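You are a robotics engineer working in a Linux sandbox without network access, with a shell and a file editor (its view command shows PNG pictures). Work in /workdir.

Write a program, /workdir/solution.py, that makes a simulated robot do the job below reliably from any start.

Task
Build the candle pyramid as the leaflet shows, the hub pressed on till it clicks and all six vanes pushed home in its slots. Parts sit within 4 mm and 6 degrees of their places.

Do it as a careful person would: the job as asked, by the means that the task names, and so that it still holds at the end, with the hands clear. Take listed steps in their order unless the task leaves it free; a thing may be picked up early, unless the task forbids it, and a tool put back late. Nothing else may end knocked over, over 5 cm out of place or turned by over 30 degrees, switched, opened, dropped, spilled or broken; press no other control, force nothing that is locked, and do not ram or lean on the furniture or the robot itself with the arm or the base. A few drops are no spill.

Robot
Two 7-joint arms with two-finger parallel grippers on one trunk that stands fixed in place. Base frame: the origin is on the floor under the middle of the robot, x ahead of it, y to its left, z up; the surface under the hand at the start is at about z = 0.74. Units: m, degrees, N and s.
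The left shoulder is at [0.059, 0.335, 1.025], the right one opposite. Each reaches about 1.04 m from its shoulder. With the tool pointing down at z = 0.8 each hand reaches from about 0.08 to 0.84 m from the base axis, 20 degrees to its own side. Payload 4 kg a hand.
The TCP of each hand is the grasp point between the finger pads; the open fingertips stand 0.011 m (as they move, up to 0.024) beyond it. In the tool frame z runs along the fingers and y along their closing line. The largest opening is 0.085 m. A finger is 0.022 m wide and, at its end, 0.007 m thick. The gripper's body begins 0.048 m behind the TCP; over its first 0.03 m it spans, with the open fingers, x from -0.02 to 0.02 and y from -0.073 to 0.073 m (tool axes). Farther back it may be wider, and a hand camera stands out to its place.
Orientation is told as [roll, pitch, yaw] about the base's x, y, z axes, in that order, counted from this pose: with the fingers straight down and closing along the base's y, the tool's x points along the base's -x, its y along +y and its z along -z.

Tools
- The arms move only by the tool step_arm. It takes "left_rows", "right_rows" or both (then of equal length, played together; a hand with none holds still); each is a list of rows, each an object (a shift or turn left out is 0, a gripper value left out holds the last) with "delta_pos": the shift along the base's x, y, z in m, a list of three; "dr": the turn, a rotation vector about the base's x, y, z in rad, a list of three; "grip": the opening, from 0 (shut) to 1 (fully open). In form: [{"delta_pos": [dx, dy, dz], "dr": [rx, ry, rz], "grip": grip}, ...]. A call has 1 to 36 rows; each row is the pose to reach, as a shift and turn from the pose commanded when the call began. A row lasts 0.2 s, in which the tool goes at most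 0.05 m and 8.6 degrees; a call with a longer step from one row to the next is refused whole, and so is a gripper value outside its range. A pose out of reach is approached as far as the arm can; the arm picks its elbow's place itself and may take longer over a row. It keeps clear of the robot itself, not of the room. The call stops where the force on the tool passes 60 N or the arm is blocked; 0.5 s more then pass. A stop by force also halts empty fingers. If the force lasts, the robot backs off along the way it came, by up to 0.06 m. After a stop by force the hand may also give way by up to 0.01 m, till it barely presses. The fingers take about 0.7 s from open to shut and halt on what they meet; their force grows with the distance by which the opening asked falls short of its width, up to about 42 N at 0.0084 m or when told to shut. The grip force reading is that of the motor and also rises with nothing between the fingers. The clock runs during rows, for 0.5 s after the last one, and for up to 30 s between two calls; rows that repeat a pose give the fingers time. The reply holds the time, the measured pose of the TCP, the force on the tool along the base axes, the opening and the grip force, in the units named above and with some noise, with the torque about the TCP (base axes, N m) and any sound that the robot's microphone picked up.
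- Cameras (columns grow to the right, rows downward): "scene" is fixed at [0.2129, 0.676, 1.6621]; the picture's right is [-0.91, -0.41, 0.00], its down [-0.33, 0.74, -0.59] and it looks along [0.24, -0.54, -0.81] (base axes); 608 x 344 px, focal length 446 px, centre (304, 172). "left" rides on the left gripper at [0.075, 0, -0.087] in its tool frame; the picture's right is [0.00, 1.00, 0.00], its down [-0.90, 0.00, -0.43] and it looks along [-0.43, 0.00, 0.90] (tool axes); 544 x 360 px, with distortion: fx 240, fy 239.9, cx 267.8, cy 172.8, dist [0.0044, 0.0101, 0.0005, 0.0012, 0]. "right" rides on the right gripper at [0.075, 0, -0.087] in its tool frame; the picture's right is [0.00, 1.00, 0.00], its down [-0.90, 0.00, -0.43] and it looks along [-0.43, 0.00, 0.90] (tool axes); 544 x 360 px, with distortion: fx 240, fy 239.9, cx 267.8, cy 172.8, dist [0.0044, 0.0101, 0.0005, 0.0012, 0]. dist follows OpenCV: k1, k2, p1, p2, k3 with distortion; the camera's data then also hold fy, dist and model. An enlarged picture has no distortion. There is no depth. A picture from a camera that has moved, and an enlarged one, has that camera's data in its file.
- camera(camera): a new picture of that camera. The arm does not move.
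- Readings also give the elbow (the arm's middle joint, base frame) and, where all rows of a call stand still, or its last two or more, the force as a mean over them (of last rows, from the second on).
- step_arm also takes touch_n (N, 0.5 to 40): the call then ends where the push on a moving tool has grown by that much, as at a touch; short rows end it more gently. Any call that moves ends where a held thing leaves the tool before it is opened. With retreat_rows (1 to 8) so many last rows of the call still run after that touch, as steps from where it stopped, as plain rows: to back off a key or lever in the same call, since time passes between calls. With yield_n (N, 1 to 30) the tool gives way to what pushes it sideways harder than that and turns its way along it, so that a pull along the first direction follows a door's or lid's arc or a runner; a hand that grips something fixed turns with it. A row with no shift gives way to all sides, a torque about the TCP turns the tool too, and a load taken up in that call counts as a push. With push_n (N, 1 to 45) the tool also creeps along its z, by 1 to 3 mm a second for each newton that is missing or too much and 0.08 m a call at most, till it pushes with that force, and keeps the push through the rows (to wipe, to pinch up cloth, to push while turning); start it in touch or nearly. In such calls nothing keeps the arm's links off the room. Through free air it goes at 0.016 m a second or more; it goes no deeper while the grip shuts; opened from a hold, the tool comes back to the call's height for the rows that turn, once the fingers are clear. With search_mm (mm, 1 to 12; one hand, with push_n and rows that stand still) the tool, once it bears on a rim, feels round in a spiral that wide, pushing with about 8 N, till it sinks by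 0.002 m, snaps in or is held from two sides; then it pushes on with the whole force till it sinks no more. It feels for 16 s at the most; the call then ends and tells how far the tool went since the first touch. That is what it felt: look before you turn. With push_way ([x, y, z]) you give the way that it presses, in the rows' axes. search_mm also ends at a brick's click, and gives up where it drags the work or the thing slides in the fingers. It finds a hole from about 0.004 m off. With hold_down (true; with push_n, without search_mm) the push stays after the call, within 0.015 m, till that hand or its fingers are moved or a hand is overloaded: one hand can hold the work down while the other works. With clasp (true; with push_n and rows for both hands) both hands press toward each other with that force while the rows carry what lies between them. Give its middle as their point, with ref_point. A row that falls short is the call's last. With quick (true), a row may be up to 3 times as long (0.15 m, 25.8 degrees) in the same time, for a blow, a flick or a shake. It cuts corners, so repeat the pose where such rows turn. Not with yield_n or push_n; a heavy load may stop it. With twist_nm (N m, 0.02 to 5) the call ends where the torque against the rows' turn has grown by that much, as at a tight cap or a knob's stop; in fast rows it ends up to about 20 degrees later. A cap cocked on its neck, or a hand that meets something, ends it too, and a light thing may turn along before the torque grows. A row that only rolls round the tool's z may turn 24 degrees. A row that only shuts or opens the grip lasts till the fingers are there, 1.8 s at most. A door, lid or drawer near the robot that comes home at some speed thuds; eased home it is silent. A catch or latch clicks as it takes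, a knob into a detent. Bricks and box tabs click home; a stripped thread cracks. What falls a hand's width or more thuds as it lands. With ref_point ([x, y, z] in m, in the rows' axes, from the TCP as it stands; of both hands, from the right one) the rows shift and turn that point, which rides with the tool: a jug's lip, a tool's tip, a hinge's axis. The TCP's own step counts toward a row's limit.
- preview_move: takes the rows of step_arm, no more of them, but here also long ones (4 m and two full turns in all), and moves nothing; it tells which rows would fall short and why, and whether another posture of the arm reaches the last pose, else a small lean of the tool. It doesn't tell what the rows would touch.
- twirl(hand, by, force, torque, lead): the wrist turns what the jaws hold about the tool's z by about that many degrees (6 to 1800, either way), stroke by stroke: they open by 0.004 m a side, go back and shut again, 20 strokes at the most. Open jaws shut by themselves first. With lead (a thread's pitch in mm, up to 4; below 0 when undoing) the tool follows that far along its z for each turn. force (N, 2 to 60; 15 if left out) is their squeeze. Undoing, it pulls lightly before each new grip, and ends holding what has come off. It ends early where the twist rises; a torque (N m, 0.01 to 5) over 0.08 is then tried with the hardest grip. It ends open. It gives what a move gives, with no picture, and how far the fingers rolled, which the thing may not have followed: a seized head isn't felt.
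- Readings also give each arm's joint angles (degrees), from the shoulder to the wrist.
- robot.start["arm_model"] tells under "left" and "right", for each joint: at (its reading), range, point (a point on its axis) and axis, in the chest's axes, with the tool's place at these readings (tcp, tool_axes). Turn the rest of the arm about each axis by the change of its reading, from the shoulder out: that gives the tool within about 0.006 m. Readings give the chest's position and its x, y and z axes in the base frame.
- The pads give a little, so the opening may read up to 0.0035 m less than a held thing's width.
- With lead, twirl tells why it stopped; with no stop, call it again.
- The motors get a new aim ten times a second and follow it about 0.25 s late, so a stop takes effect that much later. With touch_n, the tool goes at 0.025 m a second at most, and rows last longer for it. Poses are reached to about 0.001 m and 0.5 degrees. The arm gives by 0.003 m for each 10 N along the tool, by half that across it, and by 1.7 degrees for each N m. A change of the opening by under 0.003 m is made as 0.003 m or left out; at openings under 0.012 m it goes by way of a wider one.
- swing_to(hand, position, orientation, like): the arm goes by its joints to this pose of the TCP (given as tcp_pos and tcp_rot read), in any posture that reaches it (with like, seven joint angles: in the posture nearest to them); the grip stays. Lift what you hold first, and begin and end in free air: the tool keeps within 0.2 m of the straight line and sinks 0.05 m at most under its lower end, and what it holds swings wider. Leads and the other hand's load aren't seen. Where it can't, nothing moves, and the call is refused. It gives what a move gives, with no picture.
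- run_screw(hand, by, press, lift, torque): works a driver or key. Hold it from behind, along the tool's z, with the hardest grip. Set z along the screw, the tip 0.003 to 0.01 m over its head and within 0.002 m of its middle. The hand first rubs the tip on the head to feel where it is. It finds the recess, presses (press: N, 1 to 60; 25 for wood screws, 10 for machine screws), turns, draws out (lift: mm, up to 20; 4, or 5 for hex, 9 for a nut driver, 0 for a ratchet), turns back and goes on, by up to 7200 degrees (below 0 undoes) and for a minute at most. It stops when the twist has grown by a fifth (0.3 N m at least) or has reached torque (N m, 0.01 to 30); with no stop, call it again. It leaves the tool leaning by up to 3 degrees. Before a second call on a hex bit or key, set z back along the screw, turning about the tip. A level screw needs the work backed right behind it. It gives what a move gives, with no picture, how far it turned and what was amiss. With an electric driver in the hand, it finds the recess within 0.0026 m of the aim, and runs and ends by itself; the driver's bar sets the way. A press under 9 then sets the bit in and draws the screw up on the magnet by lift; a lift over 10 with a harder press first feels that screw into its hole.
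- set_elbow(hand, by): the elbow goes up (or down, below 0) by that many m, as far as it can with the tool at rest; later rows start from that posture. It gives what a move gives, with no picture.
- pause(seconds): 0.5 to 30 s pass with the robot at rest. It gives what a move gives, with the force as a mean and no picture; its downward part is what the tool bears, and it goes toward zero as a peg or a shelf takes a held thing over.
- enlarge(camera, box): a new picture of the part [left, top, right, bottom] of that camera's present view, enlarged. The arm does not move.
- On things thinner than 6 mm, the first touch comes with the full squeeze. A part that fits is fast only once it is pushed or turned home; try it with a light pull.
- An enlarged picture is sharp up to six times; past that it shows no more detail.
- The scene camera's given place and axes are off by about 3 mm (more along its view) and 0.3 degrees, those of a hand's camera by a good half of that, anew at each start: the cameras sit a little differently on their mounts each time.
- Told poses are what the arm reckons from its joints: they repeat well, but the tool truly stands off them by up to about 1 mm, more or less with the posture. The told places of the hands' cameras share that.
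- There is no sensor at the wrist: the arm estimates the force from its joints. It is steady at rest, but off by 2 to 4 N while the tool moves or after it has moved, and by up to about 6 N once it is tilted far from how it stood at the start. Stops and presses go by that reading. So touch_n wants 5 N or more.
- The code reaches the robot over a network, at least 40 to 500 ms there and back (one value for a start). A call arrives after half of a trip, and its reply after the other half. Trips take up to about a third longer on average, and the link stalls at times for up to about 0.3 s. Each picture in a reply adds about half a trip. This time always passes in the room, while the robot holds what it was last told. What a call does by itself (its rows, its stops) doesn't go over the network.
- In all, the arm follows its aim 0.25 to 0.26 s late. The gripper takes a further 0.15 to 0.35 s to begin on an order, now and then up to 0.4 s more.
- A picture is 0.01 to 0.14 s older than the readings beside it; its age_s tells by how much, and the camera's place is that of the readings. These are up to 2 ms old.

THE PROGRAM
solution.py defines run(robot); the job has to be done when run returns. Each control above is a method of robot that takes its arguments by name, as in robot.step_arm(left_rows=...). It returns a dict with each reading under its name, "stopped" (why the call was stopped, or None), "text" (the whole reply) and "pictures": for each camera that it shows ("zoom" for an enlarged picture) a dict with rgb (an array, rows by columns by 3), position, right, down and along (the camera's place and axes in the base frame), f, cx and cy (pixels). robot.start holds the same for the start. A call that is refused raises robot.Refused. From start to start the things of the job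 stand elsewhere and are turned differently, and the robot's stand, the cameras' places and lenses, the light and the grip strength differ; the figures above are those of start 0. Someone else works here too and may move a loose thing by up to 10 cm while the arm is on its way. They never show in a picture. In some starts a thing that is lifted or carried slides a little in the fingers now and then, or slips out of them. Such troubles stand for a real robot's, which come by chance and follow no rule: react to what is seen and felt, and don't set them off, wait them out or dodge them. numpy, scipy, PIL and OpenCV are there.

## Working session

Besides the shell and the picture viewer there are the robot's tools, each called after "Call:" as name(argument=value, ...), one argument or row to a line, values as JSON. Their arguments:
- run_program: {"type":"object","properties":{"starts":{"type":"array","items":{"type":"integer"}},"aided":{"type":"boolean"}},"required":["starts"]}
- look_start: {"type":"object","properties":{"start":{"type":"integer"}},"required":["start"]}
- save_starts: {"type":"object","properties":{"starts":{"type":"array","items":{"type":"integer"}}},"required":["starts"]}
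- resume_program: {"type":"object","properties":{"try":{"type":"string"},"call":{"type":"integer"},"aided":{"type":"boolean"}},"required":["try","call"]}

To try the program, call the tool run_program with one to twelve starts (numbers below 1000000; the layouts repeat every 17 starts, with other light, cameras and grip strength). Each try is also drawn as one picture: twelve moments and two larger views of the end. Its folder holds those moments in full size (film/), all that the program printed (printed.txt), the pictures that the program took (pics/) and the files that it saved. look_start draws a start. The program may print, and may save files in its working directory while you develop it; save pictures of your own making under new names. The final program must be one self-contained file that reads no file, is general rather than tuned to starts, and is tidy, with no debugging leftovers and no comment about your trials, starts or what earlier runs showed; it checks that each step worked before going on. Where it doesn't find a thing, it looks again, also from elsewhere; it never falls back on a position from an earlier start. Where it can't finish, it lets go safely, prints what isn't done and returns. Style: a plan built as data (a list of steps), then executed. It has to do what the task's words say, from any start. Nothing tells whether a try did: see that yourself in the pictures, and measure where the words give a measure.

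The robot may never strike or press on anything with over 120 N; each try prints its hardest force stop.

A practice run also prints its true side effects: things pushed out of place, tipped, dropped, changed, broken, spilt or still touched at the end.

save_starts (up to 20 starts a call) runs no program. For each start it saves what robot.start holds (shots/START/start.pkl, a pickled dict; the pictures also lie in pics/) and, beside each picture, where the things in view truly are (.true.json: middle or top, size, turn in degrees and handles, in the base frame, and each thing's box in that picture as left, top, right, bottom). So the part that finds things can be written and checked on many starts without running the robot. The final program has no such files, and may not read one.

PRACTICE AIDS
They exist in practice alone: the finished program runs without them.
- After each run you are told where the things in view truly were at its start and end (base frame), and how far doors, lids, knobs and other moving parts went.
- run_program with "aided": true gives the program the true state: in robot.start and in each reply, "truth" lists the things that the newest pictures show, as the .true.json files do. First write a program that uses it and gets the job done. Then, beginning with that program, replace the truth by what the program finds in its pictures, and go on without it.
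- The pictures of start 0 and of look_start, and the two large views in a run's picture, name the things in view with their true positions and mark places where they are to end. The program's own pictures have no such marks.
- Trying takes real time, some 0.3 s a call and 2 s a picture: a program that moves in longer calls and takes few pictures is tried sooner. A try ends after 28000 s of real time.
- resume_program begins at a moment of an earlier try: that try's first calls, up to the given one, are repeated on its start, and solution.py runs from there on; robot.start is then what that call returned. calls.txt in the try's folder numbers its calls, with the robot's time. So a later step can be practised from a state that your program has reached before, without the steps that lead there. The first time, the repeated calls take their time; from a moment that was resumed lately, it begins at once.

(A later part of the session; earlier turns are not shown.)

```bash
cd /workdir && cat src/s2_shapes.py src/s3_fit.py dev/lib.py dev/t1.py dev/kin0.py dev/base.py dev/meas.py
```

```text
# ---------------------------------------------------------------- the parts of the kit

def ring(radius, count, first=0.0):
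    return [(radius * np.cos(a), radius * np.sin(a)) for a in np.radians(first + np.arange(count) * 360 / count)]


def mirrored(half):
    return [(x, -y) for x, y in half] + half[::-1]


def socket(colour, low, high, radius, mouth, at):
    return Lathe(colour, [(low, radius), (high, radius)], at, bores=[(high, mouth)])


def slot_frame(index):
    """A slot of the hub: x points out of it and y along its slanted width."""
    return turn("z", 60 * index) @ shift(HUB_RADIUS * MM, 0, SLOT_HEIGHT * MM) @ turn("x", SLOT_SLANT)


BASE_TOP, BEARING_TOP, POST_SOCKET_TOP, CUP_TOP = 16.0, 36.0, 28.0, 34.0
POST_CIRCLE, CUP_CIRCLE, FIGURE_CIRCLE = 68.0, 88.0, 30.0
DISC_LOW, DISC_TOP, FIGURE_SOCKET_TOP, SHAFT_TOP = 16.0, 22.0, 31.0, 208.0
HUB_RADIUS, HUB_TOP, KNOB_TOP, SLOT_HEIGHT, SLOT_SLANT = 31.5, 24.0, 48.0, 14.0, 45.0
PEG, TENON, TANG, POST_LENGTH, CROSS_TOP = 9.0, 12.0, 20.0, 176.0, 11.0
POST_END = [(0, 2.2), (3, 4), (TENON, 4), (TENON, 8.5), (26, 8.5), (29, 6.2), (36, 8.5), (40, 8.5), (47, 7)]

SHAPES = {
    "base": Shape(
        [Lathe("wood", [(0, 110), (BASE_TOP - 3, 110), (BASE_TOP, 107)]),
         socket("brass", BASE_TOP, BEARING_TOP, 11, 4.8, (0, 0))]
        + [socket("beech", BASE_TOP, POST_SOCKET_TOP, 11.5, 5.8, at) for at in ring(POST_CIRCLE, 4)]
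        + [Lathe("brass", [(BASE_TOP, 16), (BASE_TOP + 2, 16), (BASE_TOP + 2, 10.3), (CUP_TOP, 10.3)], at,
                 bores=[(CUP_TOP, 8.4)]) for at in ring(CUP_CIRCLE, 4, 45)]),
    "turntable": Shape(
        [Lathe("fir", [(DISC_LOW, 49), (DISC_LOW + 1, 50), (DISC_TOP - 1, 50), (DISC_TOP, 49)]),
         Lathe("steel", [(0, 1.3), (2, 2.5), (SHAFT_TOP - 2, 2.5), (SHAFT_TOP, 1.3)])]
        + [socket("fir", DISC_TOP, FIGURE_SOCKET_TOP, 11, 4.6, at) for at in ring(FIGURE_CIRCLE, 2)]),
    "tree": Shape(
        [Lathe("leaf", [(33, 7), (40, 14), (49, 16), (59, 13), (65, 4)], smooth=(40, 49, 59, 65)),
         Lathe("bark", [(PEG, 7), (33, 7)]),
         Lathe("beech", [(0, 2), (1.5, 3), (PEG, 3)])]),
    "skep": Shape(
        [Lathe("straw", [(PEG, 15), (13, 15), (17, 14), (25, 13.3), (30, 12.5), (35, 11), (38, 9), (41, 7.5), (44, 4)],
               smooth=(44,)),
         Lathe("beech", [(0, 2), (1.5, 3), (PEG, 3)])]),
    "post": Shape([Lathe("beech", POST_END + [(POST_LENGTH - z, r) for z, r in POST_END[::-1]])]),
    "candle": Shape([Lathe("wax", [(0, 5.7), (1.7, 7), (63, 7), (70, 2.5)], smooth=(63,))]),
    "cross": Shape(
        [block("red", (-59, 59), (-8, 8), (0, CROSS_TOP), turn("z", yaw)) for yaw in (0, 90)]
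        + [Lathe("red", [(0, 15), (CROSS_TOP, 15)], bores=[(CROSS_TOP, 6), (0, 6)])]
        + [Lathe("red", [(0, 11.5), (CROSS_TOP, 11.5)], at, bores=[(CROSS_TOP, 6.2), (0, 6.2)])
           for at in ring(POST_CIRCLE, 4)]),
    "hub": Shape(
        [Lathe("maple", [(0, HUB_RADIUS - 1), (1, HUB_RADIUS), (HUB_TOP - 1, HUB_RADIUS), (HUB_TOP, HUB_RADIUS - 1)]),
         Lathe("red", [(HUB_TOP, 8), (40, 8), (46, 4.5), (KNOB_TOP, 1.5)], smooth=(40, 46, KNOB_TOP))]),
    "vane": Shape(
        [Prism("veneer", mirrored([(TANG, 11), (95, 24), (103.5, 18), (107, 7.5)]), (-1.5, 1.5)),
         Prism("veneer", mirrored([(0, 2.5), (3, 5), (TANG + 1, 5)]), (-1.5, 1.5))]),
    "post tray": Shape([block("wood", (-134, 134), (-128, 166), (0, 15))]),
    "vane tray": Shape([block("wood", (-180, 96), (-210, 88), (0, 15))]),
}


# ---------------------------------------------------------------- the hand, in the tool's frame

WIDEST = 0.085
CAMERA = shift(0.075, 0, -0.087) @ turn("y", -25.5) @ turn("z", 90)


def fingertip(opening):
    """How far the fingertips stand beyond the TCP."""
    return np.sqrt(0.0575 ** 2 - (opening / 2 - 0.0057) ** 2) - 0.033


def hand_shape(opening):
    """The fingers and the palm, as far as the hand's own camera sees them."""
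    y, z = opening / 2 / MM, fingertip(opening) / MM
    sides = [[(y, z - 38), (y + 7, z - 38), (y + 7, z), (y, z)],
             [(y + 7, z - 38), (y + 14, z - 38), (y + 14, z - 8), (y + 7, z - 4)],
             [(7, -78), (20, -84), (y + 13, z - 52), (y + 13, z - 38), (y + 1, z - 38)],
             [(25, -88), (66, -88), (y + 32, z - 52), (y + 13, z - 38), (y + 8, z - 50)]]
    side_view = turn("z", 90) @ turn("x", 90)
    solids = [block("hand", (-32, 32), (-40, 40), (-140, -70)), block("hand", (-21, 21), (-18, 18), (-70, -56))]
    for yaw in (0, 180):
        for polygon, half in zip(sides, (11, 8, 20, 14)):
            solids.append(Prism("hand", polygon, (-half, half), turn("z", yaw) @ side_view))
    return Shape(solids)


# ---------------------------------------------------------------- measuring by edges

class Thing:
    """Something on the table: its kind, its pose and whether it has been built in."""

    def __init__(self, kind, pose, shape=None):
        self.kind, self.pose, self.shape = kind, pose, shape or SHAPES[kind]
        self.built = False

    def middle(self):
        return carry(self.pose, self.shape.middle)


class View:
    """An enlarged picture together with the camera that took it and the hand that carried that."""

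    def __init__(self, picture, correction, tool, opening):
        axes = np.column_stack([picture[name] for name in ("right", "down", "along")])
        self.told = shift(*picture["position"])
        self.told[:3, :3] = Rotation.from_matrix(axes).as_matrix()
        self.camera = self.told @ correction
        self.f, self.centre = picture["f"], np.array([picture["cx"], picture["cy"]]) - 0.5
        self.rgb = np.asarray(picture["rgb"], np.uint8)
        self.size = np.array(self.rgb.shape[1::-1])
        self.tool, self.hand = tool, Thing("hand", tool, hand_shape(opening))

    def project(self, points):
        """The pixels and the depths of points of the base frame."""
        local = (points - self.camera[:3, 3]) @ self.camera[:3, :3]
        depth = np.maximum(local[..., 2], 1e-3)
        return self.centre + self.f * local[..., :2] / depth[..., None], depth

    def rays(self, pixels):
        flat = (np.asarray(pixels, float) - self.centre) / self.f
        return np.concatenate([flat, np.ones_like(flat[..., :1])], axis=-1) @ self.camera[:3, :3].T

    def on_level(self, pixels, z):
        rays = self.rays(pixels)
        return self.camera[:3, 3] + rays * ((z - self.camera[2, 3]) / np.minimum(rays[..., 2:], -1e-3))

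    def contains(self, pixels, border=0):
        return np.all((pixels >= border) & (pixels <= self.size - 1 - border), axis=-1)

    def hidden(self, points, things):
        """Which of the points lie behind the hand or behind one of the things."""
        eye, hidden = self.camera[:3, 3], np.zeros(len(points), bool)
        sight = unit(points - eye)
        for thing in [self.hand, *things]:
            offset = thing.middle() - eye
            near = ~hidden & (offset @ offset - (sight @ offset) ** 2 < thing.shape.reach ** 2)
            if near.any():
                back = inverse(thing.pose)
                lifted = points[near] - sight[near] * 0.002
                hidden[near] = thing.shape.hides(carry(back, lifted), carry(back, eye), 4e-4 if thing is self.hand else 0)
        return hidden


def sample(image, pixels):
    flat = pixels.reshape(-1, pixels.shape[-2], 2).astype(np.float32)
    values = cv2.remap(image, flat, None, cv2.INTER_LINEAR, borderMode=cv2.BORDER_REPLICATE)
    return values.reshape(pixels.shape[:-1] + image.shape[2:])


class Scan:
    """The edge strengths that a view shows across the edges of a shape, within some reach of them."""

    STEPS = 16

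    def __init__(self, view, shape, pose, others, reach):
        eye = carry(inverse(pose), view.camera[:3, 3])
        pixel = length(eye - shape.middle) / view.f
        local, tangents, _ = shape.edges(eye, max(5 * pixel, shape.reach / 45))
        points, tangents = carry(pose, local), tangents @ pose[:3, :3].T
        pixels, depth = view.project(points)
        along = view.project(points + 1e-4 * tangents)[0] - pixels
        keep = view.contains(pixels, 3) & (np.linalg.norm(along, axis=1) * depth / view.f > 2e-5)
        keep[keep] = ~view.hidden(points[keep], others)
        self.points, self.pixels, depth, along = points[keep], pixels[keep], depth[keep], unit(along[keep])
        self.across = along[:, ::-1] * [-1, 1]
        flat = (self.pixels - view.centre) / view.f
        self.normals = np.c_[self.across, -np.sum(self.across * flat, axis=1)] @ view.camera[:3, :3].T
        stride = np.maximum(reach / self.STEPS * view.f / depth, 0.4)
        self.step = stride * depth / view.f
        self.strength = np.zeros((len(depth), 2 * self.STEPS + 1), np.float32)
        if len(depth):
            blur = max(0.8, 0.6 * float(np.median(stride)))
            image = cv2.GaussianBlur(np.log(view.rgb.astype(np.float32) + 25), (0, 0), blur)
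            offsets = np.arange(-self.STEPS, self.STEPS + 1) * stride[:, None]
            line = self.pixels[:, None] + offsets[..., None] * self.across[:, None]
            half = (blur * self.across)[:, None]
            change = sum(sample(image, line + k * along[:, None] + half) - sample(image, line + k * along[:, None] - half)
                         for k in (-2, 0, 2)) / 3
            grey = change.mean(axis=2, keepdims=True)
            self.strength = np.sqrt(grey[..., 0] ** 2 + 4 * np.mean((change - grey) ** 2, axis=2))
            self.strength *= view.contains(line, 1)

    def peaks(self):
        """For each step of each line the offset of the edge that is there, and its worth from 0 to 1."""
        before, here, after = self.strength[:, :-2], self.strength[:, 1:-1], self.strength[:, 2:]
        fine = 0.5 * (before - after) / np.minimum(before - 2 * here + after, -1e-9)
        offsets = (np.arange(1 - self.STEPS, self.STEPS) + np.clip(fine, -0.5, 0.5)) * self.step[:, None]
        worth = np.maximum(here - 0.025, 0)
        return offsets, np.where((here >= before) & (here > after), worth / (worth + 0.08), 0)


class Match:
    """The result of a fit: the pose, the share of its edges that were seen, and how sure it is."""

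    def __init__(self, pose, quality, count, covariance):
        self.pose, self.quality, self.count, self.covariance = pose, quality, count, covariance


def freedom(shifts, turns, frame=np.eye(4)):
    """How a pose may err: by shifts (mm) along and turns (degrees) about the axes of a frame.

    The columns are the twists about the base's origin for one standard deviation of each.
    """
    axes, origin = frame[:3, :3], frame[:3, 3]
    sliding = np.r_[axes * np.array(shifts) * MM, np.zeros((3, 3))]
    turning = np.r_[np.cross(origin, axes.T).T, axes] * np.radians(turns)
    return np.c_[sliding, turning]


def twisted(pose, twist, centre):
    """The pose after a twist about the base's origin, carried out about a point near the thing."""
    return shift(*(centre + twist[:3] + np.cross(twist[3:], centre))) @ spin(twist[3:]) @ shift(*-centre) @ pose


def best_guess(scans, slopes, rng):
    """The errors, in standard deviations, that put the most edges of a model on edges of the pictures."""
    offsets, worth = (np.concatenate(part) for part in zip(*(scan.peaks() for scan in scans)))
    step = np.concatenate([scan.step for scan in scans])
    chosen = rng.permutation(len(step))[:260]
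    offsets, worth, step, slopes = offsets[chosen], worth[chosen], step[chosen], slopes[chosen]
    grid = np.arange(-4 * Scan.STEPS, 4 * Scan.STEPS + 1) / 2
    apart = (grid[None, :, None] - (offsets / step[:, None])[:, None]).astype(np.float32) ** 2
    rows, tries = np.arange(len(step)), rng.normal(size=(900, slopes.shape[1])) * 1.3
    for width in (2.5, 1.8, 1.3, 1.0, 0.7):
        table = np.max(worth[:, None].astype(np.float32) * np.exp(-apart / (2 * width ** 2)), axis=2)
        index = np.clip(np.rint(2 * (tries @ slopes.T) / step + 4 * Scan.STEPS), 0, len(grid) - 1).astype(int)
        score = table[rows, index].mean(axis=1) - 0.002 * np.sum(tries ** 2, axis=1)
        elite = tries[np.argsort(-score)[:40]]
        spread = elite[rng.integers(40, size=600)] - elite[rng.integers(40, size=600)]
        tries = np.r_[elite, elite[rng.integers(12, size=600)] + 0.5 * spread]
    return elite[0]


def edge_equations(scans, slopes, error, width):
    """The distance from each model edge to its likeliest picture edge, with a weight."""
    offsets, worth = (np.concatenate(part) for part in zip(*(scan.peaks() for scan in scans)))
    step = np.concatenate([scan.step for scan in scans])
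    width = np.maximum(width, 1.5 * step)
    misses = offsets - (slopes @ error)[:, None]
    likely = worth / (1 + (misses / width[:, None]) ** 2) ** 2
    rows, best = np.arange(len(step)), likely.argmax(axis=1)
    return misses[rows, best], likely[rows, best], width


def fit(shape, pose, views, loose, others=(), reach=0.005):
    """Fits the edges of a shape to the views, starting at a pose that may err as `loose` says."""
    rng, total, centre = np.random.default_rng(0), np.zeros(loose.shape[1]), carry(pose, shape.middle)
    start, prior = pose, np.eye(loose.shape[1])
    reaches = [reach] * (reach > 0.0035) + [min(reach, 0.003), 0.0012]
    for stage, span in enumerate(reaches):
        scans = [Scan(view, shape, pose, others, span) for view in views]
        points, normals = (np.concatenate([getattr(scan, name) for scan in scans]) for name in ("points", "normals"))
        if len(points) < 15:
            return Match(start, 0.0, len(points), loose @ loose.T)
        slopes = np.c_[normals, np.cross(points, normals)] @ loose
        error = best_guess(scans, slopes, rng) if stage == 0 and span > 0.0015 else np.zeros_like(total)
        for width in span * np.array([0.25, 0.25, 0.18, 0.18, 0.14, 0.14]):
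            misses, weights, widths = edge_equations(scans, slopes, error, width)
            trust = weights / widths ** 2 * min(1.0, 60 / len(points))
            information = slopes.T @ (slopes * trust[:, None]) + prior
            error += np.linalg.solve(information, slopes.T @ (trust * misses) - (total + error))
        total += error
        pose = twisted(start, loose @ total, centre)
    quality = float(np.mean((weights > 0.08) & (np.abs(misses) < 2 * widths)))
    return Match(pose, quality, len(points), loose @ np.linalg.inv(information) @ loose.T)
import glob,pickle,json,sys,time,os
sys.path.insert(0,'/workdir/dev')
_src=''.join(open(f).read() for f in sorted(glob.glob('/workdir/src/s*.py')))
open('/tmp/core_src.py','w').write(_src)
exec(compile(_src,'/tmp/core_src.py','exec'))
from meas import load,save,ortho
np.set_printoptions(precision=4,suppress=True,linewidth=170)
def pview(pic,opening=0.085,corr=np.eye(4)):
    v=View(pic,corr,np.eye(4),opening); v.tool=v.told@inverse(CAMERA); v.hand.pose=v.tool; return v
def draw(view,items,others=(),scale=1):
    im=cv2.resize(view.rgb,None,fx=scale,fy=scale,interpolation=cv2.INTER_CUBIC)
    for it in items:
        shape,pose=it[:2]
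        s=Scan(view,shape,pose,[o for o in others if o.pose is not pose],0.0012)
        if not len(s.step): continue
        m,w,wd=edge_equations([s],np.zeros((len(s.step),1)),np.zeros(1),0.00017)
        for p,ok in zip(s.pixels,(w>0.08)&(abs(m)<2*wd)):
            cv2.circle(im,tuple(np.rint(((p+0.5)*scale-0.5)*16).astype(int)),16,(0,255,255) if ok else (255,0,255),-1,cv2.LINE_AA,4)
    return im
def show(T): return f"{T[:3,3]*1000} z={T[:3,2]} yaw={heading(T[:3,0]):.2f}"
def truth(s):
    th={}
    for c in ['scene','left','right']:
        for t in json.load(open(f'/workdir/shots/{s}/pics/000_{c}.true.json'))['things']: th[(t['name'],tuple(t['centre']))]=t
    return list(th.values())
from lib import *
ims=[]
for s in (1,5,9,10):
    cal=pickle.load(open(f'/workdir/runs/007_start{s}/cal.pkl','rb'))
    b=[t for t in truth(s) if t['name']=='pyramid base'][0]
    T0=upright(b['centre'][0],b['centre'][1],TABLE,b['yaw'])
    for i,(h,rep,c,z) in enumerate(cal):
        if i%8>5: continue
        v=pview(z); t=time.time()
        m=fit(SHAPES['base'],T0,[v],freedom([2.5]*3,[.3,.3,1],T0),reach=0.007)
        if s==1: print(h,show(m.pose),round(m.quality,2),m.count,round(time.time()-t,2))
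        if i in(0,4,10): ims.append(draw(v,[(SHAPES['base'],m.pose)]))
save(ims[:6],'/workdir/pics/m.png',3)
import numpy as np,pickle,re,sys
from scipy.spatial.transform import Rotation as Rot
sys.path.insert(0,'dev')
from base import rot
class Kin:
    def __init__(s,st,h):
        m=st['arm_model'][h]; c=np.array(st['chest position'])
        s.at=np.radians(m['at']); s.pt=np.array(m['point'])+c; s.ax=np.array(m['axis']); s.ax/=np.linalg.norm(s.ax,axis=1)[:,None]
        s.tcp=np.array(m['tcp'])+c; s.R=np.array(m['tool_axes']).T; s.lim=np.radians(m['range'])
    def fk(s,q):
        R=np.eye(3);t=np.zeros(3);P=[];A=[]
        for i in range(7):
            P.append(R@s.pt[i]+t);A.append(R@s.ax[i])
            Q=Rot.from_rotvec(s.ax[i]*(q[i]-s.at[i])).as_matrix()
            t=t+R@(s.pt[i]-Q@s.pt[i]);R=R@Q
        return R@s.tcp+t,R@s.R,np.array(P),np.array(A)
    def track(s,q,p,R,n=20):
        p0,R0,_,_=s.fk(q); rv=Rot.from_matrix(R@R0.T).as_rotvec()
        for i in range(n+3):
            f=min(1,(i+1)/n); pt=p0+(p-p0)*f; Rt=Rot.from_rotvec(rv*f).as_matrix()@R0
            a,B,P,A=s.fk(q)
            J=np.r_[np.cross(A,a-P).T,A.T]
            e=np.r_[pt-a,Rot.from_matrix(Rt@B.T).as_rotvec()]
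            q=q+J.T@np.linalg.solve(J@J.T+1e-5*np.eye(6),e)
        return q
if __name__=='__main__':
    st=pickle.load(open('shots/0/start.pkl','rb'))
    K={h:Kin(st,h) for h in('left','right')}; q={h:K[h].at for h in K}
    for l in list(open('runs/003_start0/printed.txt'))+['R']+list(open('runs/004_start0/printed.txt'))[:40]:
        if l=='R': q={h:K[h].at for h in K}; continue
        if not l.startswith('move'): continue
        h=l.split()[1]; g=re.findall(r'\[([^\]]*)\]',l); f=lambda x:np.array([float(v) for v in x.replace(',',' ').split()])
        p,r,e,j=f(g[0]),f(g[1]),f(g[2]),np.radians(f(g[4]))
        qq=K[h].track(q[h],p,rot(r))
        print(h,r,np.round((K[h].fk(j)[0]-p)*1000-e,1),np.round(np.degrees(qq-j),0))
        q[h]=j
    for s in range(17):
        d=pickle.load(open(f'shots/{s}/start.pkl','rb'))['pictures'];print(s,d['scene']['position'],d['scene']['along'],d['scene']['f'],d['left']['cx'],d['left']['cy'],d['left']['fy'],d['left']['dist'][:2])
    P=K['left'].pt;print(np.linalg.norm(np.diff(np.r_[P,[K['left'].tcp]],axis=0),axis=1))
import numpy as np, cv2, pickle
from scipy.spatial.transform import Rotation as Rot
R0=np.diag([-1.,1,-1])
CAM_P=np.array([0.075,0,-0.087])
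a=np.radians(25.5)
CAM_R=np.array([[0,1,0],[-np.cos(a),0,-np.sin(a)],[-np.sin(a),0,np.cos(a)]]).T
def rot(rpy): return Rot.from_euler('xyz',rpy,degrees=True).as_matrix()@R0
def rpy(R): return Rot.from_matrix(R@R0).as_euler('xyz',degrees=True)
class B:
    def __init__(s,robot):
        s.r=robot; s.last=robot.start
    def pose(s,h): return np.array(s.last[h+'_tcp_pos']),rot(s.last[h+'_tcp_rot'])
    def move(s,h,p,R=None,grip=None,step=0.04,turn=7,**kw):
        p0,Ra=s.pose(h)
        if R is None: R=Ra
        d=np.array(p)-p0; rv=Rot.from_matrix(R@Ra.T).as_rotvec()
        n=int(max(1,np.ceil(np.linalg.norm(d)/step),np.ceil(np.degrees(np.linalg.norm(rv))/turn)))
        rows=[{'delta_pos':(d*(i+1)/n).tolist(),'dr':(rv*(i+1)/n).tolist()} for i in range(n)]
        if grip is not None:
            for r in rows: r['grip']=grip
        s.last=s.r.step_arm(**{h+'_rows':rows},**kw)
        p1,R1=s.pose(h)
        log('move',h,np.round(p,4),np.round(rpy(R),1),'err',np.round((p1-p)*1000,1),round(np.degrees(Rot.from_matrix(R@R1.T).magnitude()),2),s.last['stopped'],s.last[h+'_ft_force'],s.last[h+'_joint angles'])
        return s.last
    def view(s,h,t,dist,az,el):
        az,el=np.radians([az,el])
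        al=np.array([np.cos(az)*np.cos(el),np.sin(az)*np.cos(el),-np.sin(el)])
        ri=np.array([-np.sin(az),np.cos(az),0]); dn=np.cross(al,ri)
        C=np.c_[ri,dn,al]; R=C@CAM_R.T
        return s.move(h,np.array(t)-al*dist-R@CAM_P,R)
    def zoom(s,h,t,size,cam=None):
        if cam is None: cam=s.r.camera(camera=h)['pictures'][h]
        v=np.array(t)-cam['position']; z=v@cam['along']
        u=cam['cx']+cam['f']*(v@cam['right'])/z; w=cam['cy']+cam['f']*(v@cam['down'])/z
        H,W=cam['rgb'].shape[:2]
        hh=size/2*cam['f']/z; hw=hh*W/H
        r=s.r.enlarge(camera=h,box=[int(max(0,u-hw)),int(max(0,w-hh)),int(min(W,u+hw)),int(min(H,w+hh))])
        return r['pictures']['zoom']
def log(*a):
    with open('log.txt','a') as f: print(*a,file=f)
import numpy as np,cv2,json
from PIL import Image
def load(f):
    f=f.replace('.png','')
    c=json.load(open(f+'.json')); c={k:(np.array(v) if isinstance(v,list) else v) for k,v in c.items()}
    c['rgb']=np.array(Image.open(f+'.png').convert('RGB')); return c
def proj(c,P):
    v=np.asarray(P)-c['position']; z=v@c['along']; x=v@c['right']/z; y=v@c['down']/z
    if 'dist' in c:
        k1,k2,p1,p2,k3=c['dist']; r=x*x+y*y; g=1+k1*r+k2*r*r
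        x,y=x*g+2*p1*x*y+p2*(r+2*x*x),y*g+p1*(r+2*y*y)+2*p2*x*y
    return np.stack([c['cx']+c['f']*x,c['cy']+c.get('fy',c['f'])*y],-1)
def ray(c,u,v): return c['along']+c['right']*(u-c['cx'])/c['f']+c['down']*(v-c['cy'])/c.get('fy',c['f'])
def onz(c,u,v,z):
    d=ray(c,u,v); return c['position']+d*(z-c['position'][2])/d[2]
def ortho(c,o,eu,ev,ur,vr,res,grid=0.005,lab=2):
    o,eu,ev=map(np.array,(o,eu,ev))
    us=np.arange(ur[0],ur[1],res); vs=np.arange(vr[1],vr[0],-res)
    P=o+us[None,:,None]*eu+vs[:,None,None]*ev
    uv=proj(c,P).astype(np.float32)-0.5
    im=cv2.remap(c['rgb'],uv[...,0],uv[...,1],cv2.INTER_CUBIC); g=im.copy()
    for k in range(int(np.ceil(ur[0]/grid)),int(ur[1]/grid)+1):
        x=int(round((k*grid-ur[0])/res)); cv2.line(g,(x,0),(x,len(vs)),(0,255,255) if k%lab==0 else (0,120,255),1)
    for k in range(int(np.ceil(vr[0]/grid)),int(vr[1]/grid)+1):
        y=int(round((vr[1]-k*grid)/res)); cv2.line(g,(0,y),(len(us),y),(0,255,255) if k%lab==0 else (0,120,255),1)
    im=cv2.addWeighted(im,0.7,g,0.3,0)
    for k in range(int(np.ceil(ur[0]/grid)),int(ur[1]/grid)+1):
        if k%lab==0: cv2.putText(im,str(round(k*grid*1000)),(int((k*grid-ur[0])/res)+1,10),0,0.35,(255,0,255),1)
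    for k in range(int(np.ceil(vr[0]/grid)),int(vr[1]/grid)+1):
        if k%lab==0: cv2.putText(im,str(round(k*grid*1000)),(0,int((vr[1]-k*grid)/res)-1),0,0.35,(255,0,255),1)
    return im
def save(ims,f,cols=None):
    cols=cols or len(ims); h=max(i.shape[0] for i in ims); rows=[]
    for k in range(0,len(ims),cols):
        r=ims[k:k+cols]; h=max(i.shape[0] for i in r)
        rows.append(np.concatenate([np.pad(i,((0,h-i.shape[0]),(0,4),(0,0))) for i in r],1))
    w=max(r.shape[1] for r in rows)
    Image.fromarray(np.concatenate([np.pad(r,((0,4),(0,w-r.shape[1]),(0,0))) for r in rows],0)).save(f)
```

View /workdir/start0/pics/000_scene.png

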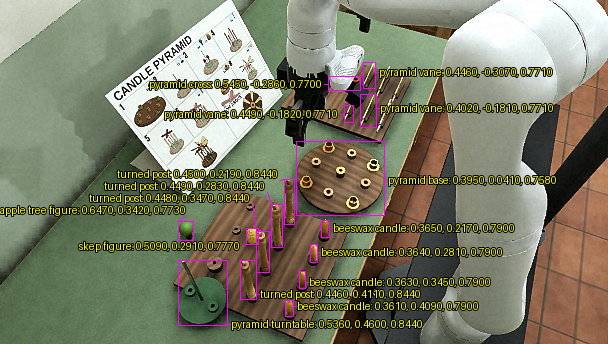

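```bash
cd /workdir && cat solution.py && cat mont.py && ls runs/005_start2/pics runs/006_start0/pics | head -80 && python3 mont.py pics/m.png 3 1 runs/005_start2/pics/*_left.png runs/005_start2/pics/*_right.png
```

```text
import numpy as np, cv2, pickle
from scipy.spatial.transform import Rotation as Rot
R0=np.diag([-1.,1,-1])
CAM_P=np.array([0.075,0,-0.087])
a=np.radians(25.5)
CAM_R=np.array([[0,1,0],[-np.cos(a),0,-np.sin(a)],[-np.sin(a),0,np.cos(a)]]).T
def rot(rpy): return Rot.from_euler('xyz',rpy,degrees=True).as_matrix()@R0
def rpy(R): return Rot.from_matrix(R@R0).as_euler('xyz',degrees=True)
class B:
    def __init__(s,robot):
        s.r=robot; s.last=robot.start
    def pose(s,h): return np.array(s.last[h+'_tcp_pos']),rot(s.last[h+'_tcp_rot'])
    def move(s,h,p,R=None,grip=None,step=0.04,turn=7,**kw):
        p0,Ra=s.pose(h)
        if R is None: R=Ra
        d=np.array(p)-p0; rv=Rot.from_matrix(R@Ra.T).as_rotvec()
        n=int(max(1,np.ceil(np.linalg.norm(d)/step),np.ceil(np.degrees(np.linalg.norm(rv))/turn)))
        rows=[{'delta_pos':(d*(i+1)/n).tolist(),'dr':(rv*(i+1)/n).tolist()} for i in range(n)]
        if grip is not None:
            for r in rows: r['grip']=grip
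        s.last=s.r.step_arm(**{h+'_rows':rows},**kw)
        p1,R1=s.pose(h)
        log('move',h,np.round(p,4),np.round(rpy(R),1),'err',np.round((p1-p)*1000,1),round(np.degrees(Rot.from_matrix(R@R1.T).magnitude()),2),s.last['stopped'],s.last[h+'_ft_force'],s.last[h+'_joint angles'])
        return s.last
    def view(s,h,t,dist,az,el):
        az,el=np.radians([az,el])
        al=np.array([np.cos(az)*np.cos(el),np.sin(az)*np.cos(el),-np.sin(el)])
        ri=np.array([-np.sin(az),np.cos(az),0]); dn=np.cross(al,ri)
        C=np.c_[ri,dn,al]; R=C@CAM_R.T
        return s.move(h,np.array(t)-al*dist-R@CAM_P,R)
    def zoom(s,h,t,size,cam=None):
        if cam is None: cam=s.r.camera(camera=h)['pictures'][h]
        v=np.array(t)-cam['position']; z=v@cam['along']
        u=cam['cx']+cam['f']*(v@cam['right'])/z; w=cam['cy']+cam['f']*(v@cam['down'])/z
        H,W=cam['rgb'].shape[:2]
        hh=size/2*cam['f']/z; hw=hh*W/H
        r=s.r.enlarge(camera=h,box=[int(max(0,u-hw)),int(max(0,w-hh)),int(min(W,u+hw)),int(min(H,w+hh))])
        return r['pictures']['zoom']
def log(*a):
    with open('log.txt','a') as f: print(*a,file=f)
def run(robot):
    b=B(robot); out=[]
    base=np.array([t for t in robot.start['truth'] if t['name']=='pyramid base'][0]['centre'])
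    def view(h,t,d,yaw,pitch,sz):
        R=rot([0,pitch,yaw]); al=R@CAM_R[:,2]; up=R@CAM_R[:,1]
        b.move(h,np.array(t)-(al-0.3*up)*d-R@CAM_P,R)
        c=robot.camera(camera=h)['pictures'][h]
        z=b.zoom(h,t,sz,c); out.append((h,dict(b.last),c,z))
        return c
    for h,sg in(('left',1),('right',-1)):
        o='right' if h=='left' else 'left'
        b.move(o,[0.42,-sg*0.35,1.15],rot([0,0,-sg*60]))
        b.move(h,[base[0],base[1],1.12],rot([0,0,sg*30]))
        for yaw,pitch in((20,0),(100,0),(180,0),(260,0),(120,35),(60,35)):
            c=view(h,base,0.33,sg*yaw,pitch,0.2)
        b.zoom(h,base,0.05,c)
        for box in ([0,0,544,360],[130,190,410,360]):
            z=robot.enlarge(camera=h,box=box)['pictures']['zoom']; out.append((h,dict(b.last),c,z))
        b.move(h,[base[0],base[1],1.12],rot([0,0,sg*60]))
    pickle.dump(out,open('cal.pkl','wb'))
    h='right'
    p0,Ra=b.pose(h); cmd=np.zeros(3); cr=np.zeros(3)
    for d,r in [([0,0,0],0),([0.02,0,0],0),([0,0,0],0),([-0.02,0,0],0),([0,0.02,0],0),([0,-0.02,0],0),([0,0,-0.02],0),([0,0,0.02],0)]+[([0.0003,0,0],0)]*4+[([-0.0003,0,0],0)]*4+[([0,0,-0.002],0)]*4+[([0,0,0],0.002)]*4+[([0,0,0],-0.002)]*4+[([0,0,0],0)]*3:
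        b.last=robot.step_arm(right_rows=[{'delta_pos':d,'dr':[0,r,0]}]); cmd+=d; cr+=[0,r,0]
        p,R=b.pose(h); log('T',d,r,np.round((p-p0-cmd)*1000,1),np.round(np.degrees(Rot.from_matrix(R@Ra.T).as_rotvec()-cr),1),b.last['right_ft_force'])
    for i in range(4):
        b.last=robot.pause(seconds=1); p,R=b.pose(h); log('T pause',np.round((p-p0-cmd)*1000,1),np.round(np.degrees(Rot.from_matrix(R@Ra.T).as_rotvec()-cr),1))
import sys
from PIL import Image
def mont(files,out,cols=2,scale=1):
    ims=[Image.open(f).convert('RGB') for f in files]
    w=max(i.width for i in ims);h=max(i.height for i in ims)
    rows=(len(ims)+cols-1)//cols
    W=Image.new('RGB',(w*cols,h*rows))
    for i,m in enumerate(ims): W.paste(m,((i%cols)*w,(i//cols)*h))
    if scale!=1: W=W.resize((int(W.width*scale),int(W.height*scale)),Image.LANCZOS)
    W.save(out)
if __name__=='__main__':
    mont(sys.argv[4:],sys.argv[1],int(sys.argv[2]),float(sys.argv[3]))
runs/005_start2/pics:
000_left.json
000_left.png
000_right.json
000_right.png
000_scene.json
000_scene.png
004_left.json
004_left.png
007_left.json
007_left.png
009_left.json
009_left.png
013_right.json
013_right.png
015_right.json
015_right.png
017_right.json
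017_right.png

runs/006_start0/pics:
000_left.json
000_left.png
000_right.json
000_right.png
000_scene.json
000_scene.png
005_right.json
005_right.png
006_zoom.json
006_zoom.png
007_zoom.json
007_zoom.png
008_zoom.json
008_zoom.png
009_zoom.json
009_zoom.png
012_right.json
012_right.png
013_zoom.json
013_zoom.png
014_zoom.json
014_zoom.png
015_zoom.json
015_zoom.png
029_right.json
029_right.png
031_zoom.json
031_zoom.png
032_zoom.json
032_zoom.png
034_right.json
034_right.png
035_zoom.json
035_zoom.png
057_right.json
057_right.png
058_zoom.json
058_zoom.png
072_right.json
072_right.png
073_zoom.json
073_zoom.png
076_right.json
076_right.png
077_zoom.json
077_zoom.png
089_left.json
089_left.png
090_zoom.json
090_zoom.png
091_zoom.json
091_zoom.png
093_left.json
093_left.png
094_zoom.json
094_zoom.png
112_left.json
112_left.png
113_zoom.json
```

View /workdir/pics/m.png

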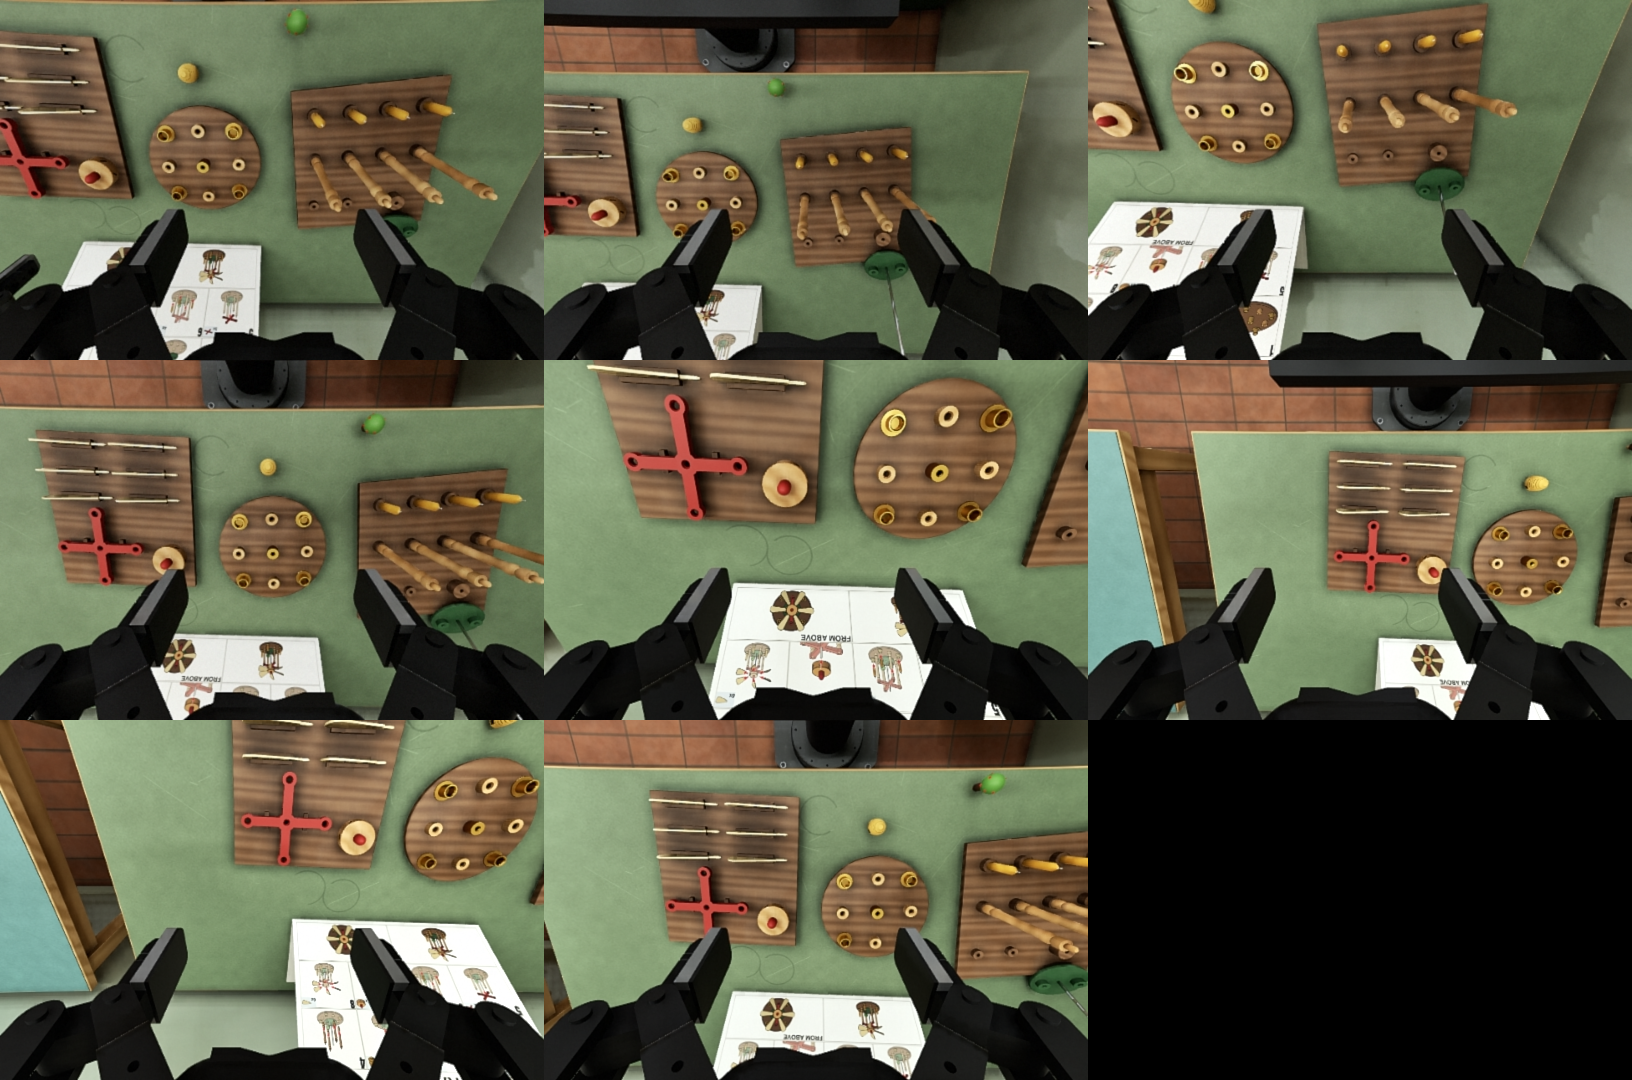

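```bash
cd /workdir && ls runs/002_start6/pics runs/003_start0/pics | grep png | tr '\n' ' ' && python3 mont.py pics/m.png 3 1 runs/006_start0/pics/{073,077,090,091,094,113}_zoom.png && python3 mont.py pics/m2.png 3 1 $(ls runs/002_start6/pics/*zoom.png | head -9)
```

```text
000_left.png 000_right.png 000_scene.png 001_zoom.png 002_zoom.png 003_zoom.png 004_zoom.png 005_zoom.png 006_zoom.png 007_zoom.png 000_left.png 000_right.png 000_scene.png 002_left.png 003_zoom.png 004_zoom.png 005_zoom.png 006_zoom.png 010_left.png 011_zoom.png 013_left.png 014_zoom.png 015_zoom.png 016_zoom.png 020_right.png 021_zoom.png 022_zoom.png 023_zoom.png 024_zoom.png 027_right.png 028_zoom.png 029_zoom.png 031_right.png 032_zoom.png 
```

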